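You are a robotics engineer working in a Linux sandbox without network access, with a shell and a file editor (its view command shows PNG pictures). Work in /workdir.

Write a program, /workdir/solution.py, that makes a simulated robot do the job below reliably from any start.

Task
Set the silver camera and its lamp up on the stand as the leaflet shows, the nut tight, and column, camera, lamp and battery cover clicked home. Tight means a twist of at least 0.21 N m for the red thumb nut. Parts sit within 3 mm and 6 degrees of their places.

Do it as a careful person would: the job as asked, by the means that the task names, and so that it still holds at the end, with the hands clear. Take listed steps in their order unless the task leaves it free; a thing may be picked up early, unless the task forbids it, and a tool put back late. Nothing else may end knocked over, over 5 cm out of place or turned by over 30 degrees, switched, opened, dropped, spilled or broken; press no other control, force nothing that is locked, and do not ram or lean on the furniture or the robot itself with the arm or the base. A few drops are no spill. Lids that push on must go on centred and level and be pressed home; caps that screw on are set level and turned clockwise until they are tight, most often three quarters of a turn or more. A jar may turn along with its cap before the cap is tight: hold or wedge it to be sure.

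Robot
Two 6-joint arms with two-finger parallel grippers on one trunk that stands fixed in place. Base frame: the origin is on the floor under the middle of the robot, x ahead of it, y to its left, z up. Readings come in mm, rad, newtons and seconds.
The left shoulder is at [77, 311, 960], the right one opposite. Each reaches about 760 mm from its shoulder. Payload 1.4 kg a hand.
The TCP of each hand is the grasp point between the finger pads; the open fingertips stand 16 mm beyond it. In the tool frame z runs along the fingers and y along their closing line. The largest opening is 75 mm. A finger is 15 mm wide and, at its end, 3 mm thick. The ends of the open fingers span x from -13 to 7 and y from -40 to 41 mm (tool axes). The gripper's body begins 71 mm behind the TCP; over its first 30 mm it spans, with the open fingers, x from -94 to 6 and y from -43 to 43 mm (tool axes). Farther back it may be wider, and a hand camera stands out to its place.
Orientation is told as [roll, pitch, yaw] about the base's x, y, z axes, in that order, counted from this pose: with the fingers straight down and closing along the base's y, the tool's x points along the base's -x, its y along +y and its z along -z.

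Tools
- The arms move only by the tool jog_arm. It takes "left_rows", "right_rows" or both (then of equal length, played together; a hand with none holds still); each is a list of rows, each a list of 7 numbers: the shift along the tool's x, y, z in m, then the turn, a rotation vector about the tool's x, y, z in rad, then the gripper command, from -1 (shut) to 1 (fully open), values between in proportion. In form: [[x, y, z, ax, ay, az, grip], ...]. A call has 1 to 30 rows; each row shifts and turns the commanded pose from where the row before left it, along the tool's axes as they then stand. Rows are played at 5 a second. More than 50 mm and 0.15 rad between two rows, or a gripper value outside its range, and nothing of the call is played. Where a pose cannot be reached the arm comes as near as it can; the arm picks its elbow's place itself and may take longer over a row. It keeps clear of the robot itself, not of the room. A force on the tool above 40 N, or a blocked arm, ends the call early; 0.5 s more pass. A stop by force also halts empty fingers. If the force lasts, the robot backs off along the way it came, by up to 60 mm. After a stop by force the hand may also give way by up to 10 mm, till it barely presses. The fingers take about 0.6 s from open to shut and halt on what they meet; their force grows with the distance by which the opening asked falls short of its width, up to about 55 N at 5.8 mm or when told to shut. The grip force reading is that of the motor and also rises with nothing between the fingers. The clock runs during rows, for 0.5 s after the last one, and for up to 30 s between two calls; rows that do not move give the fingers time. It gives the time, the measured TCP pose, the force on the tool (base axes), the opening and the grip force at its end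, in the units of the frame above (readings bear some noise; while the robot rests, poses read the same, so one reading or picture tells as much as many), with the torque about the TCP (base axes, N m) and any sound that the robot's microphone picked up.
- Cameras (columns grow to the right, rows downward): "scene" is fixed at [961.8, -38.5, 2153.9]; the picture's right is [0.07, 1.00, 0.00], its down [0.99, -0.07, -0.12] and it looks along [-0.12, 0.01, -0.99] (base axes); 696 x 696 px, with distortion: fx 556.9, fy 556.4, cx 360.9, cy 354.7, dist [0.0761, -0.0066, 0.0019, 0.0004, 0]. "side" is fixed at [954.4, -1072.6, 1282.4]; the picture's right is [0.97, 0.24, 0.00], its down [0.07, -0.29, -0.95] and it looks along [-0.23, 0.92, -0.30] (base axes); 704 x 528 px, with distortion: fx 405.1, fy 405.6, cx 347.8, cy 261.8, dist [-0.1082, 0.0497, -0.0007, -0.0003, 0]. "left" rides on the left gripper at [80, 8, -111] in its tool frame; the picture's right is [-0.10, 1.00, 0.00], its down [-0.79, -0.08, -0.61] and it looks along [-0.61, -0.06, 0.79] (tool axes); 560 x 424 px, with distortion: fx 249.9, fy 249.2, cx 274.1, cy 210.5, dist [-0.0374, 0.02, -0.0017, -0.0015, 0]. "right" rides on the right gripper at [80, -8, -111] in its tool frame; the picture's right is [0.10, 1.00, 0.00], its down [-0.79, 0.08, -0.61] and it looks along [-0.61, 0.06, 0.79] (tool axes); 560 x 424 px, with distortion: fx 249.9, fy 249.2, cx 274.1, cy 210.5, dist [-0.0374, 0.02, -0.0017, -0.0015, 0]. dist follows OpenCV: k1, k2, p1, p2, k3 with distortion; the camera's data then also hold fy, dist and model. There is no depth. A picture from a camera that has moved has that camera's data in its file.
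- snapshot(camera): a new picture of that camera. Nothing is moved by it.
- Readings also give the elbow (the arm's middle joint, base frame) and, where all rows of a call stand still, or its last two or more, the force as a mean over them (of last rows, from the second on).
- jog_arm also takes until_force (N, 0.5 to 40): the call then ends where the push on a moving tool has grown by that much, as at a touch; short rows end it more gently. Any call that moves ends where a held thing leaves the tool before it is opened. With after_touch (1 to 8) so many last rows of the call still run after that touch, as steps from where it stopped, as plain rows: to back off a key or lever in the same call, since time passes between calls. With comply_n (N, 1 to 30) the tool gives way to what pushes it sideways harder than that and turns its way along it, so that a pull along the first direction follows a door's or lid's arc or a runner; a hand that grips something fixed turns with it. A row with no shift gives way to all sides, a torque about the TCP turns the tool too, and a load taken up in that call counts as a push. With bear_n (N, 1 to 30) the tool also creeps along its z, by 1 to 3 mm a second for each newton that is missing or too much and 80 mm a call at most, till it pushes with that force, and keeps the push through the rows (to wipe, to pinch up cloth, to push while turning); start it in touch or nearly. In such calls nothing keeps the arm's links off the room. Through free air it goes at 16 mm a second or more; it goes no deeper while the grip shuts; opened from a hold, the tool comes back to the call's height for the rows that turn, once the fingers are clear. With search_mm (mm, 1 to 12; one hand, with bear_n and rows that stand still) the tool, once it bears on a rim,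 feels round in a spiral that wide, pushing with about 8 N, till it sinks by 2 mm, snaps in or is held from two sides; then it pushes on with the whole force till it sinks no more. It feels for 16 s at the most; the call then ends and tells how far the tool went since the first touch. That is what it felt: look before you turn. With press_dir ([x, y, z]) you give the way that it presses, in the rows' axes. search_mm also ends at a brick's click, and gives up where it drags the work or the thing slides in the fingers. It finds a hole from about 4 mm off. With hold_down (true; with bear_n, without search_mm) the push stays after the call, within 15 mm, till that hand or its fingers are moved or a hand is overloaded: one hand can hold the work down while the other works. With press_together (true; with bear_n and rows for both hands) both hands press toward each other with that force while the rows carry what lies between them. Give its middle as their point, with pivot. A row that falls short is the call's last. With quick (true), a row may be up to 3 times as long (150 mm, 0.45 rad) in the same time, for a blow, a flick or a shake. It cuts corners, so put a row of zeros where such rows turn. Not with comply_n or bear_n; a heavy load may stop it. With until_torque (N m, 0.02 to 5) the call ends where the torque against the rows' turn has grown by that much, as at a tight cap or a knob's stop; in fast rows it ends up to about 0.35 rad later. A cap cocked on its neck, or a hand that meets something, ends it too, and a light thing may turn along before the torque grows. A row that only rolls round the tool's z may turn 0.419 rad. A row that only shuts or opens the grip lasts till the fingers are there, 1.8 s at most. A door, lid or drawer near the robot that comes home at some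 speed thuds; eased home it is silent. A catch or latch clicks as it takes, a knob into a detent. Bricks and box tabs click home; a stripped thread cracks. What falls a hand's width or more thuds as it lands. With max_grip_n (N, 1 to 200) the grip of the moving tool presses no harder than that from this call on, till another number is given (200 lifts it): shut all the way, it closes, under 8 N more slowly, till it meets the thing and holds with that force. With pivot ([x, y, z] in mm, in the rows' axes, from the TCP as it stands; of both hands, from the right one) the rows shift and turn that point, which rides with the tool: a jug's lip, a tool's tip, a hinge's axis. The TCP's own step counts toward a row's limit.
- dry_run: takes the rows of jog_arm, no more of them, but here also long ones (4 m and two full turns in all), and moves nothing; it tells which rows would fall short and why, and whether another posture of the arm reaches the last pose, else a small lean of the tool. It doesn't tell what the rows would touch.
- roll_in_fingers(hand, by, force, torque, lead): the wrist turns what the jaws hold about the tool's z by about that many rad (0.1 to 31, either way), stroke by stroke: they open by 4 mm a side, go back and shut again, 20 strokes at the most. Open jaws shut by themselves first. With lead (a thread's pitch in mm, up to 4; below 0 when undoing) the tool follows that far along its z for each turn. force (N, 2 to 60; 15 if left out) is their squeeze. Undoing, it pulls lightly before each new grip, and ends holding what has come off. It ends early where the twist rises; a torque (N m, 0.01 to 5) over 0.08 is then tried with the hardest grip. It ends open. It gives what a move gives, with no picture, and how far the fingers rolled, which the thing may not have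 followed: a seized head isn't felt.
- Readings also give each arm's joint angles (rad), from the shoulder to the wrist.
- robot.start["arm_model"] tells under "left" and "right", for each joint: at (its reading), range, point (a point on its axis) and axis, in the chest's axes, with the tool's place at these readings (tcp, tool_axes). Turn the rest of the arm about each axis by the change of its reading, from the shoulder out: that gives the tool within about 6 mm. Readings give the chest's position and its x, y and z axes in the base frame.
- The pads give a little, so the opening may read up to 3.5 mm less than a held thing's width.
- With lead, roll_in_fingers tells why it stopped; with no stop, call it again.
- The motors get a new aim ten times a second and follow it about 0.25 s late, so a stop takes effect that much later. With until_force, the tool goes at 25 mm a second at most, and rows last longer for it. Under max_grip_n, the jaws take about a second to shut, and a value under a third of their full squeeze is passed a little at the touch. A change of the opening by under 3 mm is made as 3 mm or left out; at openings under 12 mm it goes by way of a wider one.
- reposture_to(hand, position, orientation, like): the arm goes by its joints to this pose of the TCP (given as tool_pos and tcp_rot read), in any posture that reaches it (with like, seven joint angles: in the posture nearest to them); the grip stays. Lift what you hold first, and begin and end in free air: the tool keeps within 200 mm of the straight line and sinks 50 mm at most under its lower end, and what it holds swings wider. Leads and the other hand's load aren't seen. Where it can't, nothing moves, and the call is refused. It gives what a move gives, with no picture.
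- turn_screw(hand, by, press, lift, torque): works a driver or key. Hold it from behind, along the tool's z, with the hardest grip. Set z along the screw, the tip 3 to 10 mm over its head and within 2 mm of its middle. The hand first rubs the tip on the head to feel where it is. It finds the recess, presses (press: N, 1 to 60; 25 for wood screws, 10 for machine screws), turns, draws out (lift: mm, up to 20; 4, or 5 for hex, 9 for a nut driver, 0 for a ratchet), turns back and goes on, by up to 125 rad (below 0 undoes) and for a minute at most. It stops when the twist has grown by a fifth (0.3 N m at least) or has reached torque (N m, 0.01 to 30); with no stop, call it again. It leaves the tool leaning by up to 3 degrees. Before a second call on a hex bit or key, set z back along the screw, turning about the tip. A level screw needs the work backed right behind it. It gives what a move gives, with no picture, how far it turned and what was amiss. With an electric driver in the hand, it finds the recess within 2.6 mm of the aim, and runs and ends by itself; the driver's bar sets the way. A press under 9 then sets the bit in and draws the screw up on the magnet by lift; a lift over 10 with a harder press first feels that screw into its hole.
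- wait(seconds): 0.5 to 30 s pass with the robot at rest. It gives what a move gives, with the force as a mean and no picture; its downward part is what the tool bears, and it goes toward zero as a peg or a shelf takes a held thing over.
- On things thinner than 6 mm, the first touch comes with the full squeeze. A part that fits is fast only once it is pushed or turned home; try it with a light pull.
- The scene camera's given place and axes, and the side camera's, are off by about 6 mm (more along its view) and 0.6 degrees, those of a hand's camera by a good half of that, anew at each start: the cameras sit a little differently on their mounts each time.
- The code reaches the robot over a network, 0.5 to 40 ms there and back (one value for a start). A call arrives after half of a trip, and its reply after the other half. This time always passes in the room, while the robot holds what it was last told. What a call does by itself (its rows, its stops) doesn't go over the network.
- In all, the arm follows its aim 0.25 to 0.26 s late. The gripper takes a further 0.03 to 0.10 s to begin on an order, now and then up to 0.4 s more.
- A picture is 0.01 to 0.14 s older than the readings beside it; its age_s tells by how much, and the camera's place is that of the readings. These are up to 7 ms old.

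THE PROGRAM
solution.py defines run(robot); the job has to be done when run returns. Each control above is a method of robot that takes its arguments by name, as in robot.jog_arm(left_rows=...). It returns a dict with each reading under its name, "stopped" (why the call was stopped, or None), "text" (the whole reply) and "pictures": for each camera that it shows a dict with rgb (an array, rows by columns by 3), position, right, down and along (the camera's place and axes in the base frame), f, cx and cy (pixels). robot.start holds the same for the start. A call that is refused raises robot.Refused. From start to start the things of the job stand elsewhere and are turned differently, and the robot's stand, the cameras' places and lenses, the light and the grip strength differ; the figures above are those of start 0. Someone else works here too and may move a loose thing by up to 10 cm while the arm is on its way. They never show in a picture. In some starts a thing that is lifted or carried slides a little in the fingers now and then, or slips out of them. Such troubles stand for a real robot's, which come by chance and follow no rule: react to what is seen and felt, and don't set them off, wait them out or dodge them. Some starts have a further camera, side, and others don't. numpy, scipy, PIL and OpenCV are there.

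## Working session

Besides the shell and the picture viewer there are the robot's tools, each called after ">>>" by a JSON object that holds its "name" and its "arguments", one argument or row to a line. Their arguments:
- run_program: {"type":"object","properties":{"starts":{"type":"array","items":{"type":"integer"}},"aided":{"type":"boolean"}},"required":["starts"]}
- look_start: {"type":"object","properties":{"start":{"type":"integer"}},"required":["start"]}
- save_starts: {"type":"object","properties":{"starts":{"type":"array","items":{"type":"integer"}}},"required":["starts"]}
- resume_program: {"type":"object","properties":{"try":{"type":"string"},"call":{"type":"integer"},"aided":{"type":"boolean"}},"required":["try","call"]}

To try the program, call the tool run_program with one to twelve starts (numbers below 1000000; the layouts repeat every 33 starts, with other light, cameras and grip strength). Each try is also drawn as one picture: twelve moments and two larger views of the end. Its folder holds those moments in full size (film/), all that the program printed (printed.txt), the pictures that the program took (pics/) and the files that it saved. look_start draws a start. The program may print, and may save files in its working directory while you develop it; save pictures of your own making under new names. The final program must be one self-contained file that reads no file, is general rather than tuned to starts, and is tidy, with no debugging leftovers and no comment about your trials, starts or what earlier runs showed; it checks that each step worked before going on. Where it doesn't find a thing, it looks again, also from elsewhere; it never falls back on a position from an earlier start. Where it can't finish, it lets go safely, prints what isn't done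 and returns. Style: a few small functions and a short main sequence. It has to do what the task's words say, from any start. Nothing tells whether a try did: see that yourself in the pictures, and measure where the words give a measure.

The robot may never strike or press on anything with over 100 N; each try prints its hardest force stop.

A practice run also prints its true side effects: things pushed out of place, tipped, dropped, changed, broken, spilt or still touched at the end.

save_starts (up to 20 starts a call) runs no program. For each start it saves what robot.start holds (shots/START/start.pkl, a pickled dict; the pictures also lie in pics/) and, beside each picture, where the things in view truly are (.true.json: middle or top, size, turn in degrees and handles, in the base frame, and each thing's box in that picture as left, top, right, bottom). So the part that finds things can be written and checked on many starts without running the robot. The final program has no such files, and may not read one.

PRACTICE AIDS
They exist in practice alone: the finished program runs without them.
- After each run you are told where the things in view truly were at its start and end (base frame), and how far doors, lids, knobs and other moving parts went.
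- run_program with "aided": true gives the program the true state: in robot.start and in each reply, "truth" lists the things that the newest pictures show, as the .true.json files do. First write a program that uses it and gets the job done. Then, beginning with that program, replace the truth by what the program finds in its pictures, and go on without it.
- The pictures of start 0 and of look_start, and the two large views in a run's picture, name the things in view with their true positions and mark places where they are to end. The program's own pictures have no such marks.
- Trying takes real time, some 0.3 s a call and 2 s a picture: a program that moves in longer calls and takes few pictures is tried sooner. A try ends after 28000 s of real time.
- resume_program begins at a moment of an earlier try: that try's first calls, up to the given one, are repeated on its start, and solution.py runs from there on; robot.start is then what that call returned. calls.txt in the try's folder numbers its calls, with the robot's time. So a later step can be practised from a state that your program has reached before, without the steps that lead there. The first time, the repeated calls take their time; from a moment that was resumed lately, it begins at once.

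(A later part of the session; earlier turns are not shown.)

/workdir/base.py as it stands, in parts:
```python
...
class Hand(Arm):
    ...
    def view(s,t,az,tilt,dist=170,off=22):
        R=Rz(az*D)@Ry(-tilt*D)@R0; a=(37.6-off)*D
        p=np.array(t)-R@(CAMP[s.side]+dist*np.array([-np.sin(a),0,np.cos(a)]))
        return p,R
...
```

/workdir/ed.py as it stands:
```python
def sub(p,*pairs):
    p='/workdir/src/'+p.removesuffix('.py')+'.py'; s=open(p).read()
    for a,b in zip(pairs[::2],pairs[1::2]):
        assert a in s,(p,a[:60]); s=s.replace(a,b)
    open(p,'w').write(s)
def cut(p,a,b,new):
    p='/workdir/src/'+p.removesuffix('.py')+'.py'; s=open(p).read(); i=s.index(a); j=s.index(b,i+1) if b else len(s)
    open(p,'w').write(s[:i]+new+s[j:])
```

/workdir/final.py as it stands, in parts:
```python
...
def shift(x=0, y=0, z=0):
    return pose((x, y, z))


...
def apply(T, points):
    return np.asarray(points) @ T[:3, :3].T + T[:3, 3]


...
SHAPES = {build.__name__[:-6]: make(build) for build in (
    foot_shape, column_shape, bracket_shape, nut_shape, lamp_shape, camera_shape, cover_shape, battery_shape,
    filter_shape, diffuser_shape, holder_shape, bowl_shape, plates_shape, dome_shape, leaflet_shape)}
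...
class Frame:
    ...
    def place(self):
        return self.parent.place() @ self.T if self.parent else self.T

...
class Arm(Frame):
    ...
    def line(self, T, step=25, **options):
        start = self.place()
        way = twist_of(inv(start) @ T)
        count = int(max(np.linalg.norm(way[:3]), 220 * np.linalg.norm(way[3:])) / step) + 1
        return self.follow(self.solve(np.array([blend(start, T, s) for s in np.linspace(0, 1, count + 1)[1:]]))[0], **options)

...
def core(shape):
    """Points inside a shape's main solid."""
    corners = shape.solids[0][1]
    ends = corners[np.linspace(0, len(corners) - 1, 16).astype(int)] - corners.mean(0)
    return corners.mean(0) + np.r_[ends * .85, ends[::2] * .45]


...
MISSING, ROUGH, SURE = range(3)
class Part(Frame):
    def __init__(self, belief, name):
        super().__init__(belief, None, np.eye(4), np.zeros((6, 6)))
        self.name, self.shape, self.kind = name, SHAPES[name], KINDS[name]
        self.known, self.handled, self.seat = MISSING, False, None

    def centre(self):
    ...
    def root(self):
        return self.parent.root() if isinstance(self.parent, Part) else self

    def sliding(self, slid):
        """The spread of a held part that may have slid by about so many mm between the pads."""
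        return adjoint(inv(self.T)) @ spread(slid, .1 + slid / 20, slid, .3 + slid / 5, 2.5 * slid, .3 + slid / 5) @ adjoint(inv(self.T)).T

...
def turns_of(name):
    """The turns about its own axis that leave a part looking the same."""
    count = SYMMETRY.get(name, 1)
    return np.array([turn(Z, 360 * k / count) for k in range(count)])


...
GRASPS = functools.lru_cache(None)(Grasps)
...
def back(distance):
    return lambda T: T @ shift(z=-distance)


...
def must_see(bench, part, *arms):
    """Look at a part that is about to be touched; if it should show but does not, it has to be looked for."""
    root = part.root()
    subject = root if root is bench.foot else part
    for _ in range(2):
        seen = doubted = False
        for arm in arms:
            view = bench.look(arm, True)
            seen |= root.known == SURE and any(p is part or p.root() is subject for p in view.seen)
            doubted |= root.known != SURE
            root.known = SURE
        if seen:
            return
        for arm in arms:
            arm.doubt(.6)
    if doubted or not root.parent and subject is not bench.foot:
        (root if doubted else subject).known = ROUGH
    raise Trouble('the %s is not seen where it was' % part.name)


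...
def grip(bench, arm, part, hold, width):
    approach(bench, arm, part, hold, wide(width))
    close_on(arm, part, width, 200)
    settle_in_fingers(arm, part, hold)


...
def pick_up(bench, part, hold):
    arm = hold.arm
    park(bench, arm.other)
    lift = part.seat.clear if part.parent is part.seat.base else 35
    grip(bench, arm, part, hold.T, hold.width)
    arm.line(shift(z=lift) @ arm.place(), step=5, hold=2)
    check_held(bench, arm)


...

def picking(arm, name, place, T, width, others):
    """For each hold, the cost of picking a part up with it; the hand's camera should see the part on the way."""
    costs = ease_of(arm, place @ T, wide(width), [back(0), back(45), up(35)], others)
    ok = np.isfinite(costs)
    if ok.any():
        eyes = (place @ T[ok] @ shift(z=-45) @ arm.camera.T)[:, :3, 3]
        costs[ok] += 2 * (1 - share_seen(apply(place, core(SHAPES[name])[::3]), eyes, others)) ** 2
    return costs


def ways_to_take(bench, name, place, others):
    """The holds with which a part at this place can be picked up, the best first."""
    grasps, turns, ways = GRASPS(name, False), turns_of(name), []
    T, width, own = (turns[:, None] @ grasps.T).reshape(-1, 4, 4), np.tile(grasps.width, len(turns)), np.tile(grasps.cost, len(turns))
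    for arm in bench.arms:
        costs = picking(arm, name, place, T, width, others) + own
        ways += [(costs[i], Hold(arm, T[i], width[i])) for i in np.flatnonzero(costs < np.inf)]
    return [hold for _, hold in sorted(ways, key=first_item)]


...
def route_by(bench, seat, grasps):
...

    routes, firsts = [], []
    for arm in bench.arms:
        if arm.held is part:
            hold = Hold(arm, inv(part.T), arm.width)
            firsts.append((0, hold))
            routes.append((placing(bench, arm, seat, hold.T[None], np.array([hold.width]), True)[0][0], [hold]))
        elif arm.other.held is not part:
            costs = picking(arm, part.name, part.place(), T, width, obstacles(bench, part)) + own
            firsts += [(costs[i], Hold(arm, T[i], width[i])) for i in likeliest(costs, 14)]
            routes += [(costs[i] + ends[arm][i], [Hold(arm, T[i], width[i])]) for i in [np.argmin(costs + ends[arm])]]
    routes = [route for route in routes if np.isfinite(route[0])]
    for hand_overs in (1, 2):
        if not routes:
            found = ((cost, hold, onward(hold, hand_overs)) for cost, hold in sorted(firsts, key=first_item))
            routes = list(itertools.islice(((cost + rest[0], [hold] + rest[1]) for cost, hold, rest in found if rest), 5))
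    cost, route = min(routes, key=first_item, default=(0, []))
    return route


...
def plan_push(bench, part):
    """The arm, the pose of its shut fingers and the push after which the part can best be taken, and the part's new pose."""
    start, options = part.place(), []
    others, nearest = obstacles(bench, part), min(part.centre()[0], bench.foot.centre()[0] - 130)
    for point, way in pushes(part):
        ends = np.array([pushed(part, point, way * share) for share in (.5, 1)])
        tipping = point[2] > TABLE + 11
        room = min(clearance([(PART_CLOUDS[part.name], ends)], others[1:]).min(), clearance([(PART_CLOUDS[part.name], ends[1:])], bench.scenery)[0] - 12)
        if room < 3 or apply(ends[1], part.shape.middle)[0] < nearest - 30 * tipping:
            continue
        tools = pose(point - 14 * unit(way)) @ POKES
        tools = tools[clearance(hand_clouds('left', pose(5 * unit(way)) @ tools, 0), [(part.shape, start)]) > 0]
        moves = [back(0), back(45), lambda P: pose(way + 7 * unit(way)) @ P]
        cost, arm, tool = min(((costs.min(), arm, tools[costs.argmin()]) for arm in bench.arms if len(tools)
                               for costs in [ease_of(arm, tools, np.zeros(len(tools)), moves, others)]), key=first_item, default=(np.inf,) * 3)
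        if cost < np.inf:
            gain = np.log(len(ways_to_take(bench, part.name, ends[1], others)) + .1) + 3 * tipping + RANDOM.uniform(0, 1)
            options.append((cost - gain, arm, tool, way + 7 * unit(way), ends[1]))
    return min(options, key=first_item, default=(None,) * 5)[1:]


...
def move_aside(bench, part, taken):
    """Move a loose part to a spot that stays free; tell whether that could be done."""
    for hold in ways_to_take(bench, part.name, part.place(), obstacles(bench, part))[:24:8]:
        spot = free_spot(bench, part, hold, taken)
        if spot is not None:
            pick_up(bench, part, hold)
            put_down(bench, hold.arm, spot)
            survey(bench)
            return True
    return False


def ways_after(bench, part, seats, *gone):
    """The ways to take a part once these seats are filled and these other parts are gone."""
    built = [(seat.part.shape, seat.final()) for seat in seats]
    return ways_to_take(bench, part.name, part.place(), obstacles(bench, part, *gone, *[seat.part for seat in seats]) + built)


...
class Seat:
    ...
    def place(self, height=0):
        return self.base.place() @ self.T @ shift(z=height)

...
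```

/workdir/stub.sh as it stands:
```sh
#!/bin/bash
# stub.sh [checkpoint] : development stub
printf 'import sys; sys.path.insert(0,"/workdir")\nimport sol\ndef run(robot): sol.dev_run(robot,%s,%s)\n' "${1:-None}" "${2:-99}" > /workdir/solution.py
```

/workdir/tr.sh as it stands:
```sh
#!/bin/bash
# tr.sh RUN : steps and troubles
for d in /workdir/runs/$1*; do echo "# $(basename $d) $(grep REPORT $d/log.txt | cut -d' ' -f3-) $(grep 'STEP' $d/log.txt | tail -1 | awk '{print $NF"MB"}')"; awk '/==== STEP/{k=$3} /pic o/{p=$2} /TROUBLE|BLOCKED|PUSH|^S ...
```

```bash
cd /workdir && grep -n "ways_to_take\|picking(" src/*.py p2.py | cut -c1-140; python - <<'E'
from ed import *
sub('i_world',"""        self.known, self.handled, self.seat = MISSING, False, None
""","""        self.known, self.handled, self.seat, self.misses = MISSING, False, None, np.empty((0, 3))
""","""    def sliding(self, slid):""","""    def missed_from(self, eyes):
        \"\"\"How often taking the part has failed with the hand's camera at about these places.\"\"\"
        return np.exp(-(cdist(eyes, self.misses) / 60) ** 2).sum(1)

    def sliding(self, slid):""")
sub('l_moves','''    """Look at a part that is about to be touched; if it should show but does not, it has to be looked for."""
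''','''    """Look at a part that is about to be touched. If it does not show it has to be looked for from elsewhere; after that its neighbours will do."""
''',"""            seen |= root.known == SURE and any(p is part or p.root() is subject for p in view.seen)
""","""            seen |= root.known == SURE and any(p is part or p.root() is subject or part.missed_from([view.eye])[0] > .7 for p in view.seen)
""","""    grip(bench, arm, part, hold.T, hold.width)
    arm.line(shift(z=lift)""","""    eye = apply(part.place() @ back(45)(hold.T), arm.camera.T[:3, 3])
    try:
        grip(bench, arm, part, hold.T, hold.width)
    except Trouble:
        if part.root() is not bench.foot:
            part.known, part.misses = ROUGH, np.r_[part.misses, [eye]]
        raise
    arm.line(shift(z=lift)""")
sub('n_route',"def picking(arm, name, place,","def picking(arm, part, place,",
"core(SHAPES[name])[::3]), eyes, others)) ** 2","core(part.shape)[::3]), eyes, others)) ** 2 + part.missed_from(eyes)",
"def ways_to_take(bench, name, place, others):","def ways_to_take(bench, part, place, others):",
"GRASPS(name, False), turns_of(name), []","GRASPS(part.name, False), turns_of(part.name), []",
"picking(arm, name, place, T, width, others) + own","picking(arm, part, place, T, width, others) + own",
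"picking(arm, part.name, part.place()","picking(arm, part, part.place()",
"ways_to_take(bench, part.name, ends[1]","ways_to_take(bench, part, ends[1]",
"in ways_to_take(bench, part.name, part.place()","in ways_to_take(bench, part, part.place()",
"return ways_to_take(bench, part.name, part.place()","return ways_to_take(bench, part, part.place()",
"""        if not routes:
            found""","""        if not any(cost < 6 * hand_overs for cost, _ in routes):
            found""",
"            routes = list(itertools.islice(((cost + rest[0], [hold] + rest[1]) for cost, hold, rest in found if rest), 5))",
"            routes += itertools.islice(((cost + rest[0], [hold] + rest[1]) for cost, hold, rest in found if rest), 5)")
E
grep -h "^ROUTE" runs/06[23]_*/log.txt | awk '{print $2, $3, (NF>12?"H":"")}' | sort -k2 -n -r | head -12; cat sol.py | head -80
```

```text
src/n_route.py:16:def picking(arm, name, place, T, width, others):
src/n_route.py:26:def ways_to_take(bench, name, place, others):
src/n_route.py:31:        costs = picking(arm, name, place, T, width, others) + own
src/n_route.py:108:            costs = picking(arm, part.name, part.place(), T, width, obstacles(bench, part)) + own
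src/n_route.py:162:            gain = np.log(len(ways_to_take(bench, part.name, ends[1], others)) + .1) + 3 * tipping + RANDOM.uniform(0, 1)
src/n_route.py:183:    for hold in ways_to_take(bench, part.name, part.place(), obstacles(bench, part))[:24:8]:
src/n_route.py:196:    return ways_to_take(bench, part.name, part.place(), obstacles(bench, part, *gone, *[seat.part for seat in seats]) + b
p2.py:31:            line+='!!'+''.join((a.side[0]+'p')*int(np.isfinite(picking(a,p.name,p.place(),T,w,obstacles(B,p))).any())+(a.side[0]+'q
camera 3.77 H
lamp 3.54 H
camera 3.52 H
lamp 3.41 H
camera 3.41 H
lamp 3.39 H
lamp 3.37 H
lamp 3.37 H
filter 3.37 H
camera 3.27 H
camera 3.18 H
cover 3.03 H
# development harness: executed inside solution.py's namespace
import resource,glob,sys,pickle,time,json,os
for _f in sorted(glob.glob('/workdir/src/[a-y]_*.py')): exec(compile(open(_f).read(),_f,'exec'))
np.set_printoptions(precision=3,suppress=True,linewidth=220)
_LOG=open('log.txt','w',buffering=1) if '/runs/' in os.getcwd() else sys.stdout
def log(*a): print(*[' '.join('%.*f'%(3 if abs(x).max()<.3 else 1,v) for v in x).join('[]') if isinstance(x,np.ndarray) and x.ndim==1 and len(x) else x for x in a],file=_LOG)
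_N=[0]
def debug_picture(bench,pic,camera,s=2):
    _N[0]+=1; view=inv(camera.place())
    im=cv2.resize((255*(pic.rgb[:,:,::-1]/255)**.7).astype(np.uint8),None,fx=s,fy=s,interpolation=cv2.INTER_CUBIC)
    for p in bench.parts:
        l=Outline(pic,p.shape,view@p.place(),bench.occluders(camera,[p]),2.5)
        for x in l.pixels: cv2.circle(im,tuple(np.round((x*s+(s-1)/2)*8).astype(int).tolist()),5,(0,255,0),-1,cv2.LINE_AA,3)
    if camera.parent: im=im[::-1,::-1]
    if os.path.exists('/workdir/TELL'): pickle.dump((pic.rgb.astype(np.uint8),pic.K,{k:view@p.place() for k,p in bench.kit.items()}),open('o%03d.pkl'%_N[0],'wb'))
    cv2.imwrite('o%03d.jpg'%_N[0],im,[cv2.IMWRITE_JPEG_QUALITY,88]); log('  pic o%03d'%_N[0],'call',_CALLS[0])
_CALLS=[0]
class Spy:
    def __init__(s,r): s.r=r; s.start=r.start; s.Refused=r.Refused; s.last=r.start; s.truth=None
    def __getattr__(s,n):
        f=getattr(s.r,n)
        def g(**k):
            d=f(**k); _CALLS[0]+=1
            if n=='snapshot': s.truth=d.get('truth')
            if n not in('dry_run','snapshot'):
                s.last=d
                extra=[l for l in d['text'].split('\n') if l and not l.startswith(('stops so far','time_s','left_','right_','chest','left joints allow','right joints allow'))]
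                if extra and n!='snapshot': log('  [%d]'%_CALLS[0],n,extra)
            return d
        return g
NAMES={'photo stand foot':'foot','camera bracket':'bracket','green battery':'battery','amber filter':'filter','white diffuser':'diffuser','square column':'column','red thumb nut':'nut','silver camera':'camera','black photo lamp':'lamp','blue battery cover':'cover','camera parts holder':'holder'}
def truepose(t):
    n=NAMES[t['name']]; T=pose(t['centre'])@turn(Z,t['yaw'])@turn(X,t['tilt'] if t['tilt']>80 else 0)
    return T@pose(-SHAPES[n].middle)
def truth_of(s):
    out={}
    for f in glob.glob(f'/workdir/shots/{s}/pics/*.true.json'):
        for x in json.load(open(f))['things']: out[(x['name'],tuple(x['centre']))]=x
    return list(out.values())
def start_no(): return int(os.getcwd().split('start')[-1].split('_')[0])
def truth_poses(s=None):
    P={}
    for t in truth_of((start_no() if s is None else s)%33):
        if t['name'] in NAMES: n=NAMES[t['name']]; P[n if n not in P else n+'2']=truepose(t)
    return P
def from_truth(bench,s=None):
    for k,T in truth_poses(s).items():
        p=bench.kit[k]; tl=3 if k in('filter','diffuser') else 1 if k in('column','camera') else .05
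        a=adjoint(inv(T)@pose(apply(T,p.shape.middle))); p.reset(None,T,a@spread(1,1,.2,tl,tl,1)@a.T); p.known=SURE
    return bench.kit
def report(B):
    TP=truth_poses(); off=pose(TP['foot'][:3,3]-B.foot.place()[:3,3]); line='REPORT %d off %s'%(start_no(),off[:2,3].round())
    for k,p in B.kit.items():
        if p.known<SURE: line+=' %s:%s'%(k,'MR'[p.known]); continue
        best=(1e9,0,0)
        for kk,T in TP.items():
            if kk.rstrip('2')==p.name:
                for a in np.arange(0,360,{'foot':180,'cover':180,'nut':3,'battery':3}.get(p.name,360)):
                    d=np.linalg.norm(apply(off,p.centre())-apply(T,p.shape.middle)); e=np.linalg.norm(rotvec(inv(T@turn(Z,a))@p.place()))/DEG; best=min(best,(d+e,d,e))
        if best[1]>5 or best[2]>4: line+=' %s(%d,%d)'%(k,*best[1:])
    log(line,'calls',_CALLS[0],'pics',_N[0])
def sc(T): return twist_of(T)/[1,1,1,DEG,DEG,DEG]
def tool(p,az,tilt): return pose(p)@turn(Z,az)@turn(Y,-tilt)@FINGERS_DOWN
def view_pose(t,az,tilt,dist=170,off=22):
    T=tool([0,0,0],az,tilt); a=(37.6-off)*DEG
    return pose(np.array(t)-apply(T,np.array([80,0,-111])+dist*np.array([-np.sin(a),0,np.cos(a)])))@T

class Fake:
    def __init__(s,n): s.start=pickle.load(open(f'/workdir/shots/{n}/start.pkl','rb'))
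def bystanders(P):
    f=P['foot'].place()[:3,3]; out=[]
    s=Shape(); s.solid(np.concatenate([np.c_[disc(d),[z]*20] for d,z in ((300,0),(300,90),(260,140),(160,170),(40,204))])); out.append((s.done(),shift(f[0]+259,f[1]-130,760)))
    for d,h,x,y in ((220,82,25,-485),(200,40,245,185)):
        s=Shape(); s.prism(disc(d),0,h); out.append((s.done(),shift(f[0]+x,f[1]+y,760)))
    s=Shape(); s.solid(np.r_[box_corners(-220,220,-110,100,0,0),box_corners(-220,220,-10,60,275,275)]); out.append((s.done(),shift(f[0]+88,f[1]+478,760)@turn(Z,-48)))
    return out

def save(B,label,*extra):
    os.makedirs('/workdir/ck',exist_ok=True); r=B.robot
    for o in (B,*B.arms): o.robot=None
```

```bash
cd /workdir && sed -i 's/picking(a,p.name,p.place()/picking(a,p,p.place()/' p2.py && ./stub.sh && cat solution.py
```

```text
import sys; sys.path.insert(0,"/workdir")
import sol
def run(robot): sol.dev_run(robot,None,99)
```

>>> {"name": "run_program", "arguments": {
  "starts": [111,112,113,114,115,116]
}}

```text
start 111: the program ran to its end; ended at 1717 s after 1114 calls; force stops 0; side effects: none; picture: runs/065_start111/film.png
truly, at the start (base frame, mm): photo stand foot middle [513.0, 71.0, 782.0], turned -86.0 degrees; camera bracket middle [376.0, 99.0, 782.0], turned -80.0 degrees; green battery middle [436.0, -293.0, 785.0], turned 77.0 degrees; green battery middle [530.0, -271.0, 785.0], turned -105.0 degrees; amber filter middle [477.0, -126.0, 807.0], turned -82.0 degrees; white diffuser middle [493.0, -215.0, 816.0], turned -82.0 degrees; square column middle [556.0, -99.0, 831.0], turned -82.0 degrees; red thumb nut middle [500.0, 250.0, 768.0], turned -98.0 degrees; silver camera middle [568.0, 233.0, 782.0], turned 75.0 degrees; black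 photo lamp middle [428.0, 260.0, 784.0], turned 2.0 degrees; blue battery cover middle [359.0, 359.0, 766.0], turned 90.0 degrees; blue washing bowl middle [540.0, -430.0, 801.0], turned 0.0 degrees; photo stand leaflet middle [605.0, 528.0, 893.0], turned -48.0 degrees; camera parts holder middle [520.0, -165.0, 771.0], turned -82.0 degrees; bracket rest middle [376.0, 99.0, 767.0], turned -80.0 degrees
truly, at the end (base frame, mm): photo stand foot middle [513.0, 71.0, 782.0], turned -86.0 degrees; camera bracket middle [513.0, 71.0, 891.0], turned -85.0 degrees; green battery middle [520.0, -4.0, 944.0], turned 151.0 degrees; green battery middle [517.0, 26.0, 944.0], turned 173.0 degrees; amber filter middle [499.0, 9.0, 938.0], turned -85.0 degrees; white diffuser middle [491.0, 8.0, 946.0], turned -84.0 degrees; square column middle [513.0, 71.0, 837.0], turned -87.0 degrees; red thumb nut middle [513.0, 71.0, 900.0], turned -147.0 degrees; silver camera middle [500.0, 138.0, 921.0], turned -85.0 degrees; black photo lamp middle [509.0, 10.0, 926.0], turned -85.0 degrees; blue battery cover middle [518.0, 11.0, 968.0], turned 95.0 degrees; blue washing bowl middle [540.0, -430.0, 801.0], turned 0.0 degrees; bracket rest middle [376.0, 99.0, 767.0], turned -80.0 degrees; camera parts holder middle [520.0, -165.0, 771.0], turned -82.0 degrees; photo stand leaflet middle [605.0, 528.0, 893.0], turned -48.0 degrees
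Trouble: the fingers do not get round the lamp.

start 112: the program ran to its end; ended at 1667 s after 991 calls; force stops 0; side effects: none; picture: runs/065_start112/film.png
truly, at the start (base frame, mm): photo stand foot middle [439.0, 112.0, 782.0], turned -92.0 degrees; camera bracket middle [288.0, 124.0, 780.0], turned 132.0 degrees; green battery middle [479.0, -40.0, 785.0], turned -46.0 degrees; green battery middle [258.0, -122.0, 785.0], turned -137.0 degrees; amber filter middle [318.0, -105.0, 807.0], turned -90.0 degrees; white diffuser middle [321.0, -195.0, 816.0], turned -90.0 degrees; square column middle [399.0, -90.0, 831.0], turned -90.0 degrees; red thumb nut middle [376.0, 291.0, 768.0], turned 148.0 degrees; silver camera middle [461.0, 286.0, 790.0], turned -69.0 degrees; black photo lamp middle [279.0, 283.0, 795.0], turned -86.0 degrees; blue battery cover middle [248.0, 408.0, 766.0], turned -144.0 degrees; camera parts holder middle [355.0, -150.0, 771.0], turned -90.0 degrees; bracket rest middle [310.0, 75.0, 767.0], turned -79.0 degrees; photo stand leaflet middle [505.0, 578.0, 893.0], turned -48.0 degrees; side plate middle [660.0, 290.0, 789.0], turned -25.0 degrees; side plate middle [660.0, 290.0, 782.0], turned 2.0 degrees
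truly, at the end (base frame, mm): photo stand foot middle [438.0, 112.0, 782.0], turned -92.0 degrees; camera bracket middle [438.0, 112.0, 891.0], turned -90.0 degrees; green battery middle [438.0, 67.0, 944.0], turned -37.0 degrees; green battery middle [439.0, 37.0, 944.0], turned -145.0 degrees; amber filter middle [419.0, 53.0, 938.0], turned -90.0 degrees; white diffuser middle [410.0, 52.0, 946.0], turned -90.0 degrees; square column middle [438.0, 112.0, 837.0], turned -91.0 degrees; red thumb nut middle [438.0, 112.0, 900.0], turned 48.0 degrees; silver camera middle [431.0, 180.0, 921.0], turned -91.0 degrees; black photo lamp middle [430.0, 52.0, 926.0], turned -90.0 degrees; blue battery cover middle [439.0, 52.0, 968.0], turned -90.0 degrees; blue washing bowl middle [440.0, -380.0, 801.0], turned 0.0 degrees; camera parts holder middle [355.0, -150.0, 771.0], turned -90.0 degrees; photo stand leaflet middle [505.0, 578.0, 893.0], turned -48.0 degrees; bracket rest middle [310.0, 75.0, 767.0], turned -79.0 degrees
Trouble: the filter is not seen where it was.
Trouble: the filter is not seen where it was.
Trouble: the filter is not seen where it was.
Trouble: the filter is not seen where it was.
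Trouble: the filter is not seen where it was.

start 113: the program ran to its end; ended at 1690 s after 1029 calls; force stops 0; side effects: none; picture: runs/065_start113/film.png
truly, at the start (base frame, mm): photo stand foot middle [528.0, 28.0, 782.0], turned -90.0 degrees; camera bracket middle [389.0, 54.0, 782.0], turned -95.0 degrees; green battery middle [560.0, -204.0, 785.0], turned -129.0 degrees; green battery middle [372.0, -318.0, 785.0], turned -9.0 degrees; amber filter middle [405.0, -130.0, 807.0], turned -90.0 degrees; white diffuser middle [408.0, -220.0, 816.0], turned -90.0 degrees; square column middle [486.0, -115.0, 831.0], turned -90.0 degrees; red thumb nut middle [453.0, 209.0, 768.0], turned 111.0 degrees; silver camera middle [547.0, 198.0, 782.0], turned -176.0 degrees; black photo lamp middle [442.0, 290.0, 795.0], turned -90.0 degrees; blue battery cover middle [358.0, 252.0, 766.0], turned -142.0 degrees; blue washing bowl middle [540.0, -430.0, 801.0], turned 0.0 degrees; photo stand leaflet middle [604.0, 534.0, 893.0], turned -48.0 degrees; camera parts holder middle [441.0, -175.0, 771.0], turned -90.0 degrees
truly, at the end (base frame, mm): photo stand foot middle [528.0, 28.0, 782.0], turned -90.0 degrees; camera bracket middle [528.0, 28.0, 891.0], turned -89.0 degrees; green battery middle [528.0, -17.0, 944.0], turned -121.0 degrees; green battery middle [529.0, -47.0, 944.0], turned 125.0 degrees; amber filter middle [508.0, -32.0, 938.0], turned -90.0 degrees; white diffuser middle [501.0, -33.0, 946.0], turned -89.0 degrees; square column middle [528.0, 28.0, 837.0], turned -91.0 degrees; red thumb nut middle [528.0, 28.0, 900.0], turned 35.0 degrees; silver camera middle [520.0, 96.0, 921.0], turned -90.0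 degrees; black photo lamp middle [519.0, -32.0, 926.0], turned -89.0 degrees; blue battery cover middle [528.0, -32.0, 968.0], turned -90.0 degrees; camera parts holder middle [441.0, -175.0, 771.0], turned -90.0 degrees; blue washing bowl middle [540.0, -430.0, 801.0], turned 0.0 degrees; photo stand leaflet middle [604.0, 534.0, 893.0], turned -48.0 degrees; bracket rest middle [389.0, 54.0, 767.0], turned -95.0 degrees

start 114: the program ran to its end; ended at 1592 s after 959 calls; force stops 0; side effects: none; picture: runs/065_start114/film.png
truly, at the start (base frame, mm): photo stand foot middle [418.0, -65.0, 782.0], turned -71.0 degrees; camera bracket middle [251.0, 52.0, 777.0], turned 92.0 degrees; green battery middle [479.0, -192.0, 785.0], turned 91.0 degrees; green battery middle [244.0, -262.0, 785.0], turned -58.0 degrees; amber filter middle [320.0, -303.0, 807.0], turned -84.0 degrees; white diffuser middle [332.0, -393.0, 816.0], turned -84.0 degrees; square column middle [399.0, -280.0, 831.0], turned -84.0 degrees; red thumb nut middle [480.0, -287.0, 768.0], turned -87.0 degrees; silver camera middle [471.0, 105.0, 790.0], turned -98.0 degrees; black photo lamp middle [336.0, 100.0, 784.0], turned -155.0 degrees; blue battery cover middle [244.0, 248.0, 766.0], turned -100.0 degrees; bracket rest middle [291.0, -90.0, 767.0], turned -90.0 degrees; camera parts holder middle [361.0, -344.0, 771.0], turned -84.0 degrees; blue washing bowl middle [440.0, -580.0, 801.0], turned 0.0 degrees; photo stand leaflet middle [505.0, 378.0, 893.0], turned -48.0 degrees; side plate middle [660.0, 90.0, 789.0], turned -25.0 degrees
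truly, at the end (base frame, mm): photo stand foot middle [418.0, -64.0, 782.0], turned -71.0 degrees; camera bracket middle [418.0, -64.0, 891.0], turned -69.0 degrees; green battery middle [434.0, -107.0, 944.0], turned 101.0 degrees; green battery middle [445.0, -134.0, 944.0], turned -105.0 degrees; amber filter middle [421.0, -128.0, 938.0], turned -69.0 degrees; white diffuser middle [414.0, -130.0, 946.0], turned -69.0 degrees; square column middle [418.0, -64.0, 837.0], turned 110.0 degrees; red thumb nut middle [418.0, -64.0, 900.0], turned -83.0 degrees; silver camera middle [387.0, -4.0, 921.0], turned -70.0 degrees; black photo lamp middle [431.0, -124.0, 926.0], turned -69.0 degrees; blue battery cover middle [440.0, -120.0, 968.0], turned 111.0 degrees; camera parts holder middle [361.0, -344.0, 771.0], turned -84.0 degrees; photo stand leaflet middle [505.0, 378.0, 893.0], turned -48.0 degrees; bracket rest middle [288.0, -94.0, 767.0], turned -89.0 degrees; blue washing bowl middle [440.0, -580.0, 801.0], turned 0.0 degrees; glass cake dome middle [670.0, -230.0, 862.0], turned 0.0 degrees
Trouble: the bracket cannot be brought to its place as it lay.

start 115: the program ran to its end; ended at 1643 s after 1029 calls; force stops 0; side effects: none; picture: runs/065_start115/film.png
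truly, at the start (base frame, mm): photo stand foot middle [437.0, 20.0, 782.0], turned -85.0 degrees; camera bracket middle [276.0, -1.0, 782.0], turned -87.0 degrees; green battery middle [357.0, -127.0, 785.0], turned -30.0 degrees; green battery middle [320.0, -130.0, 785.0], turned -104.0 degrees; amber filter middle [269.0, -215.0, 807.0], turned -90.0 degrees; white diffuser middle [271.0, -305.0, 816.0], turned -90.0 degrees; square column middle [350.0, -200.0, 831.0], turned -90.0 degrees; red thumb nut middle [365.0, 145.0, 768.0], turned -91.0 degrees; silver camera middle [463.0, 193.0, 790.0], turned -85.0 degrees; black photo lamp middle [395.0, 235.0, 795.0], turned -93.0 degrees; blue battery cover middle [281.0, 199.0, 766.0], turned -115.0 degrees; camera parts holder middle [305.0, -260.0, 771.0], turned -90.0 degrees; bracket rest middle [279.0, 17.0, 767.0], turned -93.0 degrees; photo stand leaflet middle [505.0, 478.0, 893.0], turned -48.0 degrees; glass cake dome middle [670.0, -130.0, 862.0], turned 0.0 degrees; blue washing bowl middle [440.0, -480.0, 801.0], turned 0.0 degrees
truly, at the end (base frame, mm): photo stand foot middle [437.0, 21.0, 782.0], turned -85.0 degrees; camera bracket middle [437.0, 21.0, 891.0], turned -84.0 degrees; green battery middle [445.0, -54.0, 944.0], turned -158.0 degrees; amber filter middle [423.0, -41.0, 938.0], turned -84.0 degrees; white diffuser middle [415.0, -42.0, 946.0], turned -84.0 degrees; square column middle [437.0, 20.0, 837.0], turned -86.0 degrees; red thumb nut middle [437.0, 20.0, 900.0], turned 138.0 degrees; silver camera middle [423.0, 88.0, 921.0], turned -86.0 degrees; black photo lamp middle [434.0, -40.0, 926.0], turned -84.0 degrees; blue battery cover middle [443.0, -39.0, 968.0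], turned 96.0 degrees; camera parts holder middle [305.0, -260.0, 771.0], turned -90.0 degrees; photo stand leaflet middle [505.0, 478.0, 893.0], turned -48.0 degrees; blue washing bowl middle [440.0, -480.0, 801.0], turned 0.0 degrees; bracket rest middle [279.0, 17.0, 767.0], turned -93.0 degrees
Trouble: the diffuser does not go in.

start 116: the program ran to its end; ended at 1667 s after 1042 calls; force stops 0; side effects: none; picture: runs/065_start116/film.png
truly, at the start (base frame, mm): photo stand foot middle [502.0, 100.0, 782.0], turned -94.0 degrees; camera bracket middle [381.0, 107.0, 782.0], turned -91.0 degrees; green battery middle [338.0, -127.0, 785.0], turned 168.0 degrees; green battery middle [572.0, -132.0, 785.0], turned 111.0 degrees; amber filter middle [410.0, -97.0, 807.0], turned -79.0 degrees; white diffuser middle [430.0, -185.0, 816.0], turned -79.0 degrees; square column middle [486.0, -67.0, 831.0], turned -79.0 degrees; red thumb nut middle [401.0, 247.0, 768.0], turned -73.0 degrees; silver camera middle [545.0, 278.0, 782.0], turned 56.0 degrees; black photo lamp middle [379.0, 332.0, 795.0], turned -107.0 degrees; blue battery cover middle [349.0, 434.0, 766.0], turned -63.0 degrees; bracket rest middle [381.0, 107.0, 767.0], turned -91.0 degrees; blue washing bowl middle [540.0, -380.0, 801.0], turned 0.0 degrees; camera parts holder middle [454.0, -135.0, 771.0], turned -79.0 degrees
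truly, at the end (base frame, mm): photo stand foot middle [502.0, 100.0, 782.0], turned -94.0 degrees; camera bracket middle [502.0, 100.0, 891.0], turned -92.0 degrees; green battery middle [501.0, 55.0, 944.0], turned -104.0 degrees; green battery middle [499.0, 26.0, 944.0], turned 170.0 degrees; amber filter middle [480.0, 42.0, 938.0], turned -92.0 degrees; white diffuser middle [472.0, 41.0, 946.0], turned -93.0 degrees; square column middle [502.0, 100.0, 837.0], turned -94.0 degrees; red thumb nut middle [502.0, 100.0, 900.0], turned -151.0 degrees; silver camera middle [497.0, 169.0, 921.0], turned -93.0 degrees; black photo lamp middle [491.0, 41.0, 926.0], turned -92.0 degrees; blue battery cover middle [500.0, 40.0, 968.0], turned -92.0 degrees; blue washing bowl middle [540.0, -380.0, 801.0], turned 0.0 degrees; bracket rest middle [380.0, 107.0, 767.0], turned -91.0 degrees; camera parts holder middle [454.0, -134.0, 771.0], turned -79.0 degrees
Trouble: the filter has slid in the fingers.
```

```bash
cd /workdir && N=12 ./tr.sh 065; n=$(grep -n "STEP 8" runs/065_start112/log.txt | cut -d: -f1); tail -n +$n runs/065_start112/log.txt | grep -v "settled\| go \|bracket\|column\|nut\|lamp\|cover" | head -60 | cut -c1-130
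```

```text
# 065_start111 off [ 0. -9.] battery(5,1) battery2(7,0) filter(5,1) diffuser(5,1) calls 47 pics 10 590MB
  s4 o067 BLOCKED [1.1 3.9 -26.7 1.2 1.7 1.0] [-3.1 -2.0 -1.1]
  s4 o069 BLOCKED [0.0 3.2 -26.3 0.9 1.9 1.2] [-6.0 -4.1 -1.6]
  s4 o071 BLOCKED [-0.1 3.0 -26.4 1.2 1.4 0.7] [-0.5 -3.6 0.4]
  s4 o071 fingers do not get round the lamp call 570
  s6 o095 BLOCKED [0.3 4.5 -3.1 -0.6 -0.6 -0.5] [2.2 -0.2 0.3]
  s7 o113 STOP None ["left hand out of reach, approached as far as the arm can: row 26 (row 26: the 
  s10 o167 END call 1114 03:52:01
# 065_start112 off [-9. 10.] bracket(0,5) calls 46 pics 9 619MB
  s8 o102 filter is not seen where it was call 702
  s8 o105 filter is not seen where it was call 716
  s8 o108 filter is not seen where it was call 728
  s8 o111 filter is not seen where it was call 742
  s8 o114 filter is not seen where it was call 757
  s10 o153 END call 991 03:50:56
# 065_start113 off [ 7. 11.] calls 49 pics 11 630MB
  s10 o155 END call 1029 03:52:02
# 065_start114 off [ 9. -3.] bracket(3,31) calls 46 pics 9 611MB
  s1 o019 PUSH bracket [('-1.7', [-32.0, -1.0, 0.0]), ('-1.2', [-32.0, -1.0, 0.0]), ('-0.8', [-32.0,
  s1 o021 bracket cannot be brought to its place as it lay call 111
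  s10 o143 END call 959 03:50:52
# 065_start115 off [-3.  4.] calls 38 pics 8 612MB
  s9 o143 diffuser does not go in call 924
  s10 o163 END call 1029 03:52:04
# 065_start116 off [ -2. -11.] battery(5,0) calls 49 pics 10 647MB
  s8 o119 filter has slid in the fingers call 818
  s10 o161 END call 1042 03:52:00
==== STEP 8 call 694 03:46:19 MB 619
ROUTE filter 3.42 right 3 [3.0 -0.0 73.0] [0.1 -0.0 -1.0] left 64 [0.0 0.0 35.0] [0.0 0.6 0.8] right 21 [0.0 3.0 73.0] [0.0 -1.0 0
   group holder q 0.52 n 676 s 0.8 [0.2 0.2 0.3 -0.0 0.0 0.0]
   fit filter False q 0.08 n 74 s 0.1 [-0.001 0.015 -0.008 -0.017 0.001 0.004]
   fit diffuser True q 0.76 n 54 s 0.5 [-0.018 0.050 -0.006 -0.072 -0.016 0.003]
  pic o101 call 701
   group holder q 0.53 n 674 s 0.2 [0.110 -0.043 0.083 -0.044 -0.020 0.040]
   fit filter False q 0.10 n 74 s 0.1 [0.001 -0.002 0.002 -0.016 -0.000 0.001]
   fit diffuser True q 0.78 n 53 s 0.2 [0.017 -0.009 0.019 -0.030 0.002 0.009]
  pic o102 call 702
TROUBLE the filter is not seen where it was call 702
   group holder q 0.59 n 535 s 1.6 [-0.4 1.4 4.6 0.2 -0.3 -0.0]
   group holder q 0.41 n 779 s 0.7 [0.0 -0.5 0.2 -0.1 0.0 0.0]
   fit diffuser True q 0.75 n 37 s 0.2 [0.038 -0.006 -0.006 0.006 0.010 -0.002]
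  pic o103 call 708
   judge filter 1 best 0 25/0.42 [329.0 -115.0 766.0]
ROUTE filter 3.37 left 3 [3.0 -0.0 73.0] [0.7 -0.0 -0.7] right 64 [0.0 0.0 35.0] [0.0 -0.6 0.8] left 21 [0.0 3.0 73.0] [-0.0 -0.7 
   group holder q 0.62 n 415 s 0.8 [0.6 -0.6 0.4 0.0 -0.0 -0.1]
   fit filter False q 0.15 n 87 s 0.1 [-0.003 -0.015 -0.001 -0.028 0.004 0.005]
   fit diffuser True q 0.47 n 52 s 0.3 [-0.012 -0.073 0.005 0.027 0.002 0.013]
  pic o104 call 715
   group holder q 0.61 n 416 s 0.4 [-0.286 -0.163 -0.056 -0.079 0.060 -0.022]
   fit filter False q 0.15 n 88 s 0.2 [-0.018 -0.053 0.010 -0.039 0.008 0.012]
   fit diffuser True q 0.48 n 51 s 0.4 [-0.031 -0.083 0.005 0.050 0.003 0.015]
  pic o105 call 716
TROUBLE the filter is not seen where it was call 716
   group holder q 0.59 n 535 s 1.2 [-0.5 0.1 0.6 0.2 -0.1 0.0]
   group holder q 0.40 n 770 s 0.6 [-0.3 -0.3 -0.0 -0.1 0.0 -0.0]
   fit diffuser True q 0.76 n 29 s 0.2 [0.057 -0.011 -0.002 0.008 0.015 0.003]
  pic o106 call 723
   judge filter 1 best 0 22/0.39 [329.1 -115.0 766.0]
ROUTE filter 3.48 right 3 [-3.0 0.0 73.0] [-0.5 0.0 -0.9] left 64 [0.0 0.0 35.0] [0.0 0.6 0.8] right 21 [0.0 3.0 73.0] [-0.0 -1.0 
   group holder q 0.53 n 951 s 1.4 [-0.281 0.292 -0.296 0.018 0.019 -0.105]
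   fit diffuser True q 0.51 n 83 s 0.2 [-0.008 -0.059 0.025 -0.026 -0.010 -0.004]
   fit filter False q 0.10 n 77 s 0.3 [-0.009 0.056 -0.025 -0.034 0.007 0.019]
  pic o107 call 727
   group holder q 0.53 n 952 s 0.3 [-0.150 0.118 -0.211 0.011 0.011 -0.063]
   fit diffuser True q 0.51 n 83 s 0.3 [0.017 0.005 -0.001 -0.064 0.012 0.006]
   fit filter False q 0.10 n 77 s 0.4 [-0.012 0.060 -0.026 -0.041 0.008 0.021]
  pic o108 call 728
TROUBLE the filter is not seen where it was call 728
   group holder q 0.59 n 535 s 1.1 [-0.3 -0.0 0.3 0.1 -0.1 0.1]
   group holder q 0.40 n 770 s 0.8 [-0.1 -0.3 0.3 -0.1 0.0 -0.1]
   fit diffuser True q 0.75 n 32 s 0.1 [0.028 0.000 -0.013 0.001 0.008 0.000]
  pic o109 call 734
   judge filter 1 best 0 22/0.39 [329.1 -115.0 766.0]
ROUTE filter 3.57 left 3 [3.0 0.0 73.0] [0.3 0.0 -1.0] right 64 [0.0 0.0 35.0] [0.0 0.5 0.9] left 21 [0.0 3.0 73.0] [-0.0 -1.0 0.0
   group holder q 0.70 n 431 s 0.6 [0.219 -0.018 -0.239 -0.046 -0.037 -0.009]
   fit filter False q 0.12 n 79 s 0.1 [-0.016 -0.040 0.007 -0.028 0.008 0.017]
   fit diffuser True q 0.67 n 63 s 0.4 [0.012 0.057 0.010 -0.055 -0.012 0.030]
  pic o110 call 741
   group holder q 0.70 n 431 s 0.3 [0.017 -0.036 -0.081 -0.118 -0.054 -0.046]
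   fit filter False q 0.17 n 80 s 0.9 [0.019 0.146 -0.021 -0.179 -0.038 -0.038]
   fit diffuser True q 0.68 n 62 s 0.2 [-0.004 0.002 0.032 -0.032 -0.010 0.020]
  pic o111 call 742
TROUBLE the filter is not seen where it was call 742
   group holder q 0.58 n 535 s 1.0 [-0.253 -0.072 0.108 0.106 -0.113 0.049]
   group holder q 0.41 n 778 s 0.7 [-0.3 -0.5 0.1 -0.1 0.0 0.0]
   fit diffuser True q 0.76 n 37 s 0.1 [0.000 -0.009 0.013 0.004 -0.003 -0.004]
  pic o112 call 749
```

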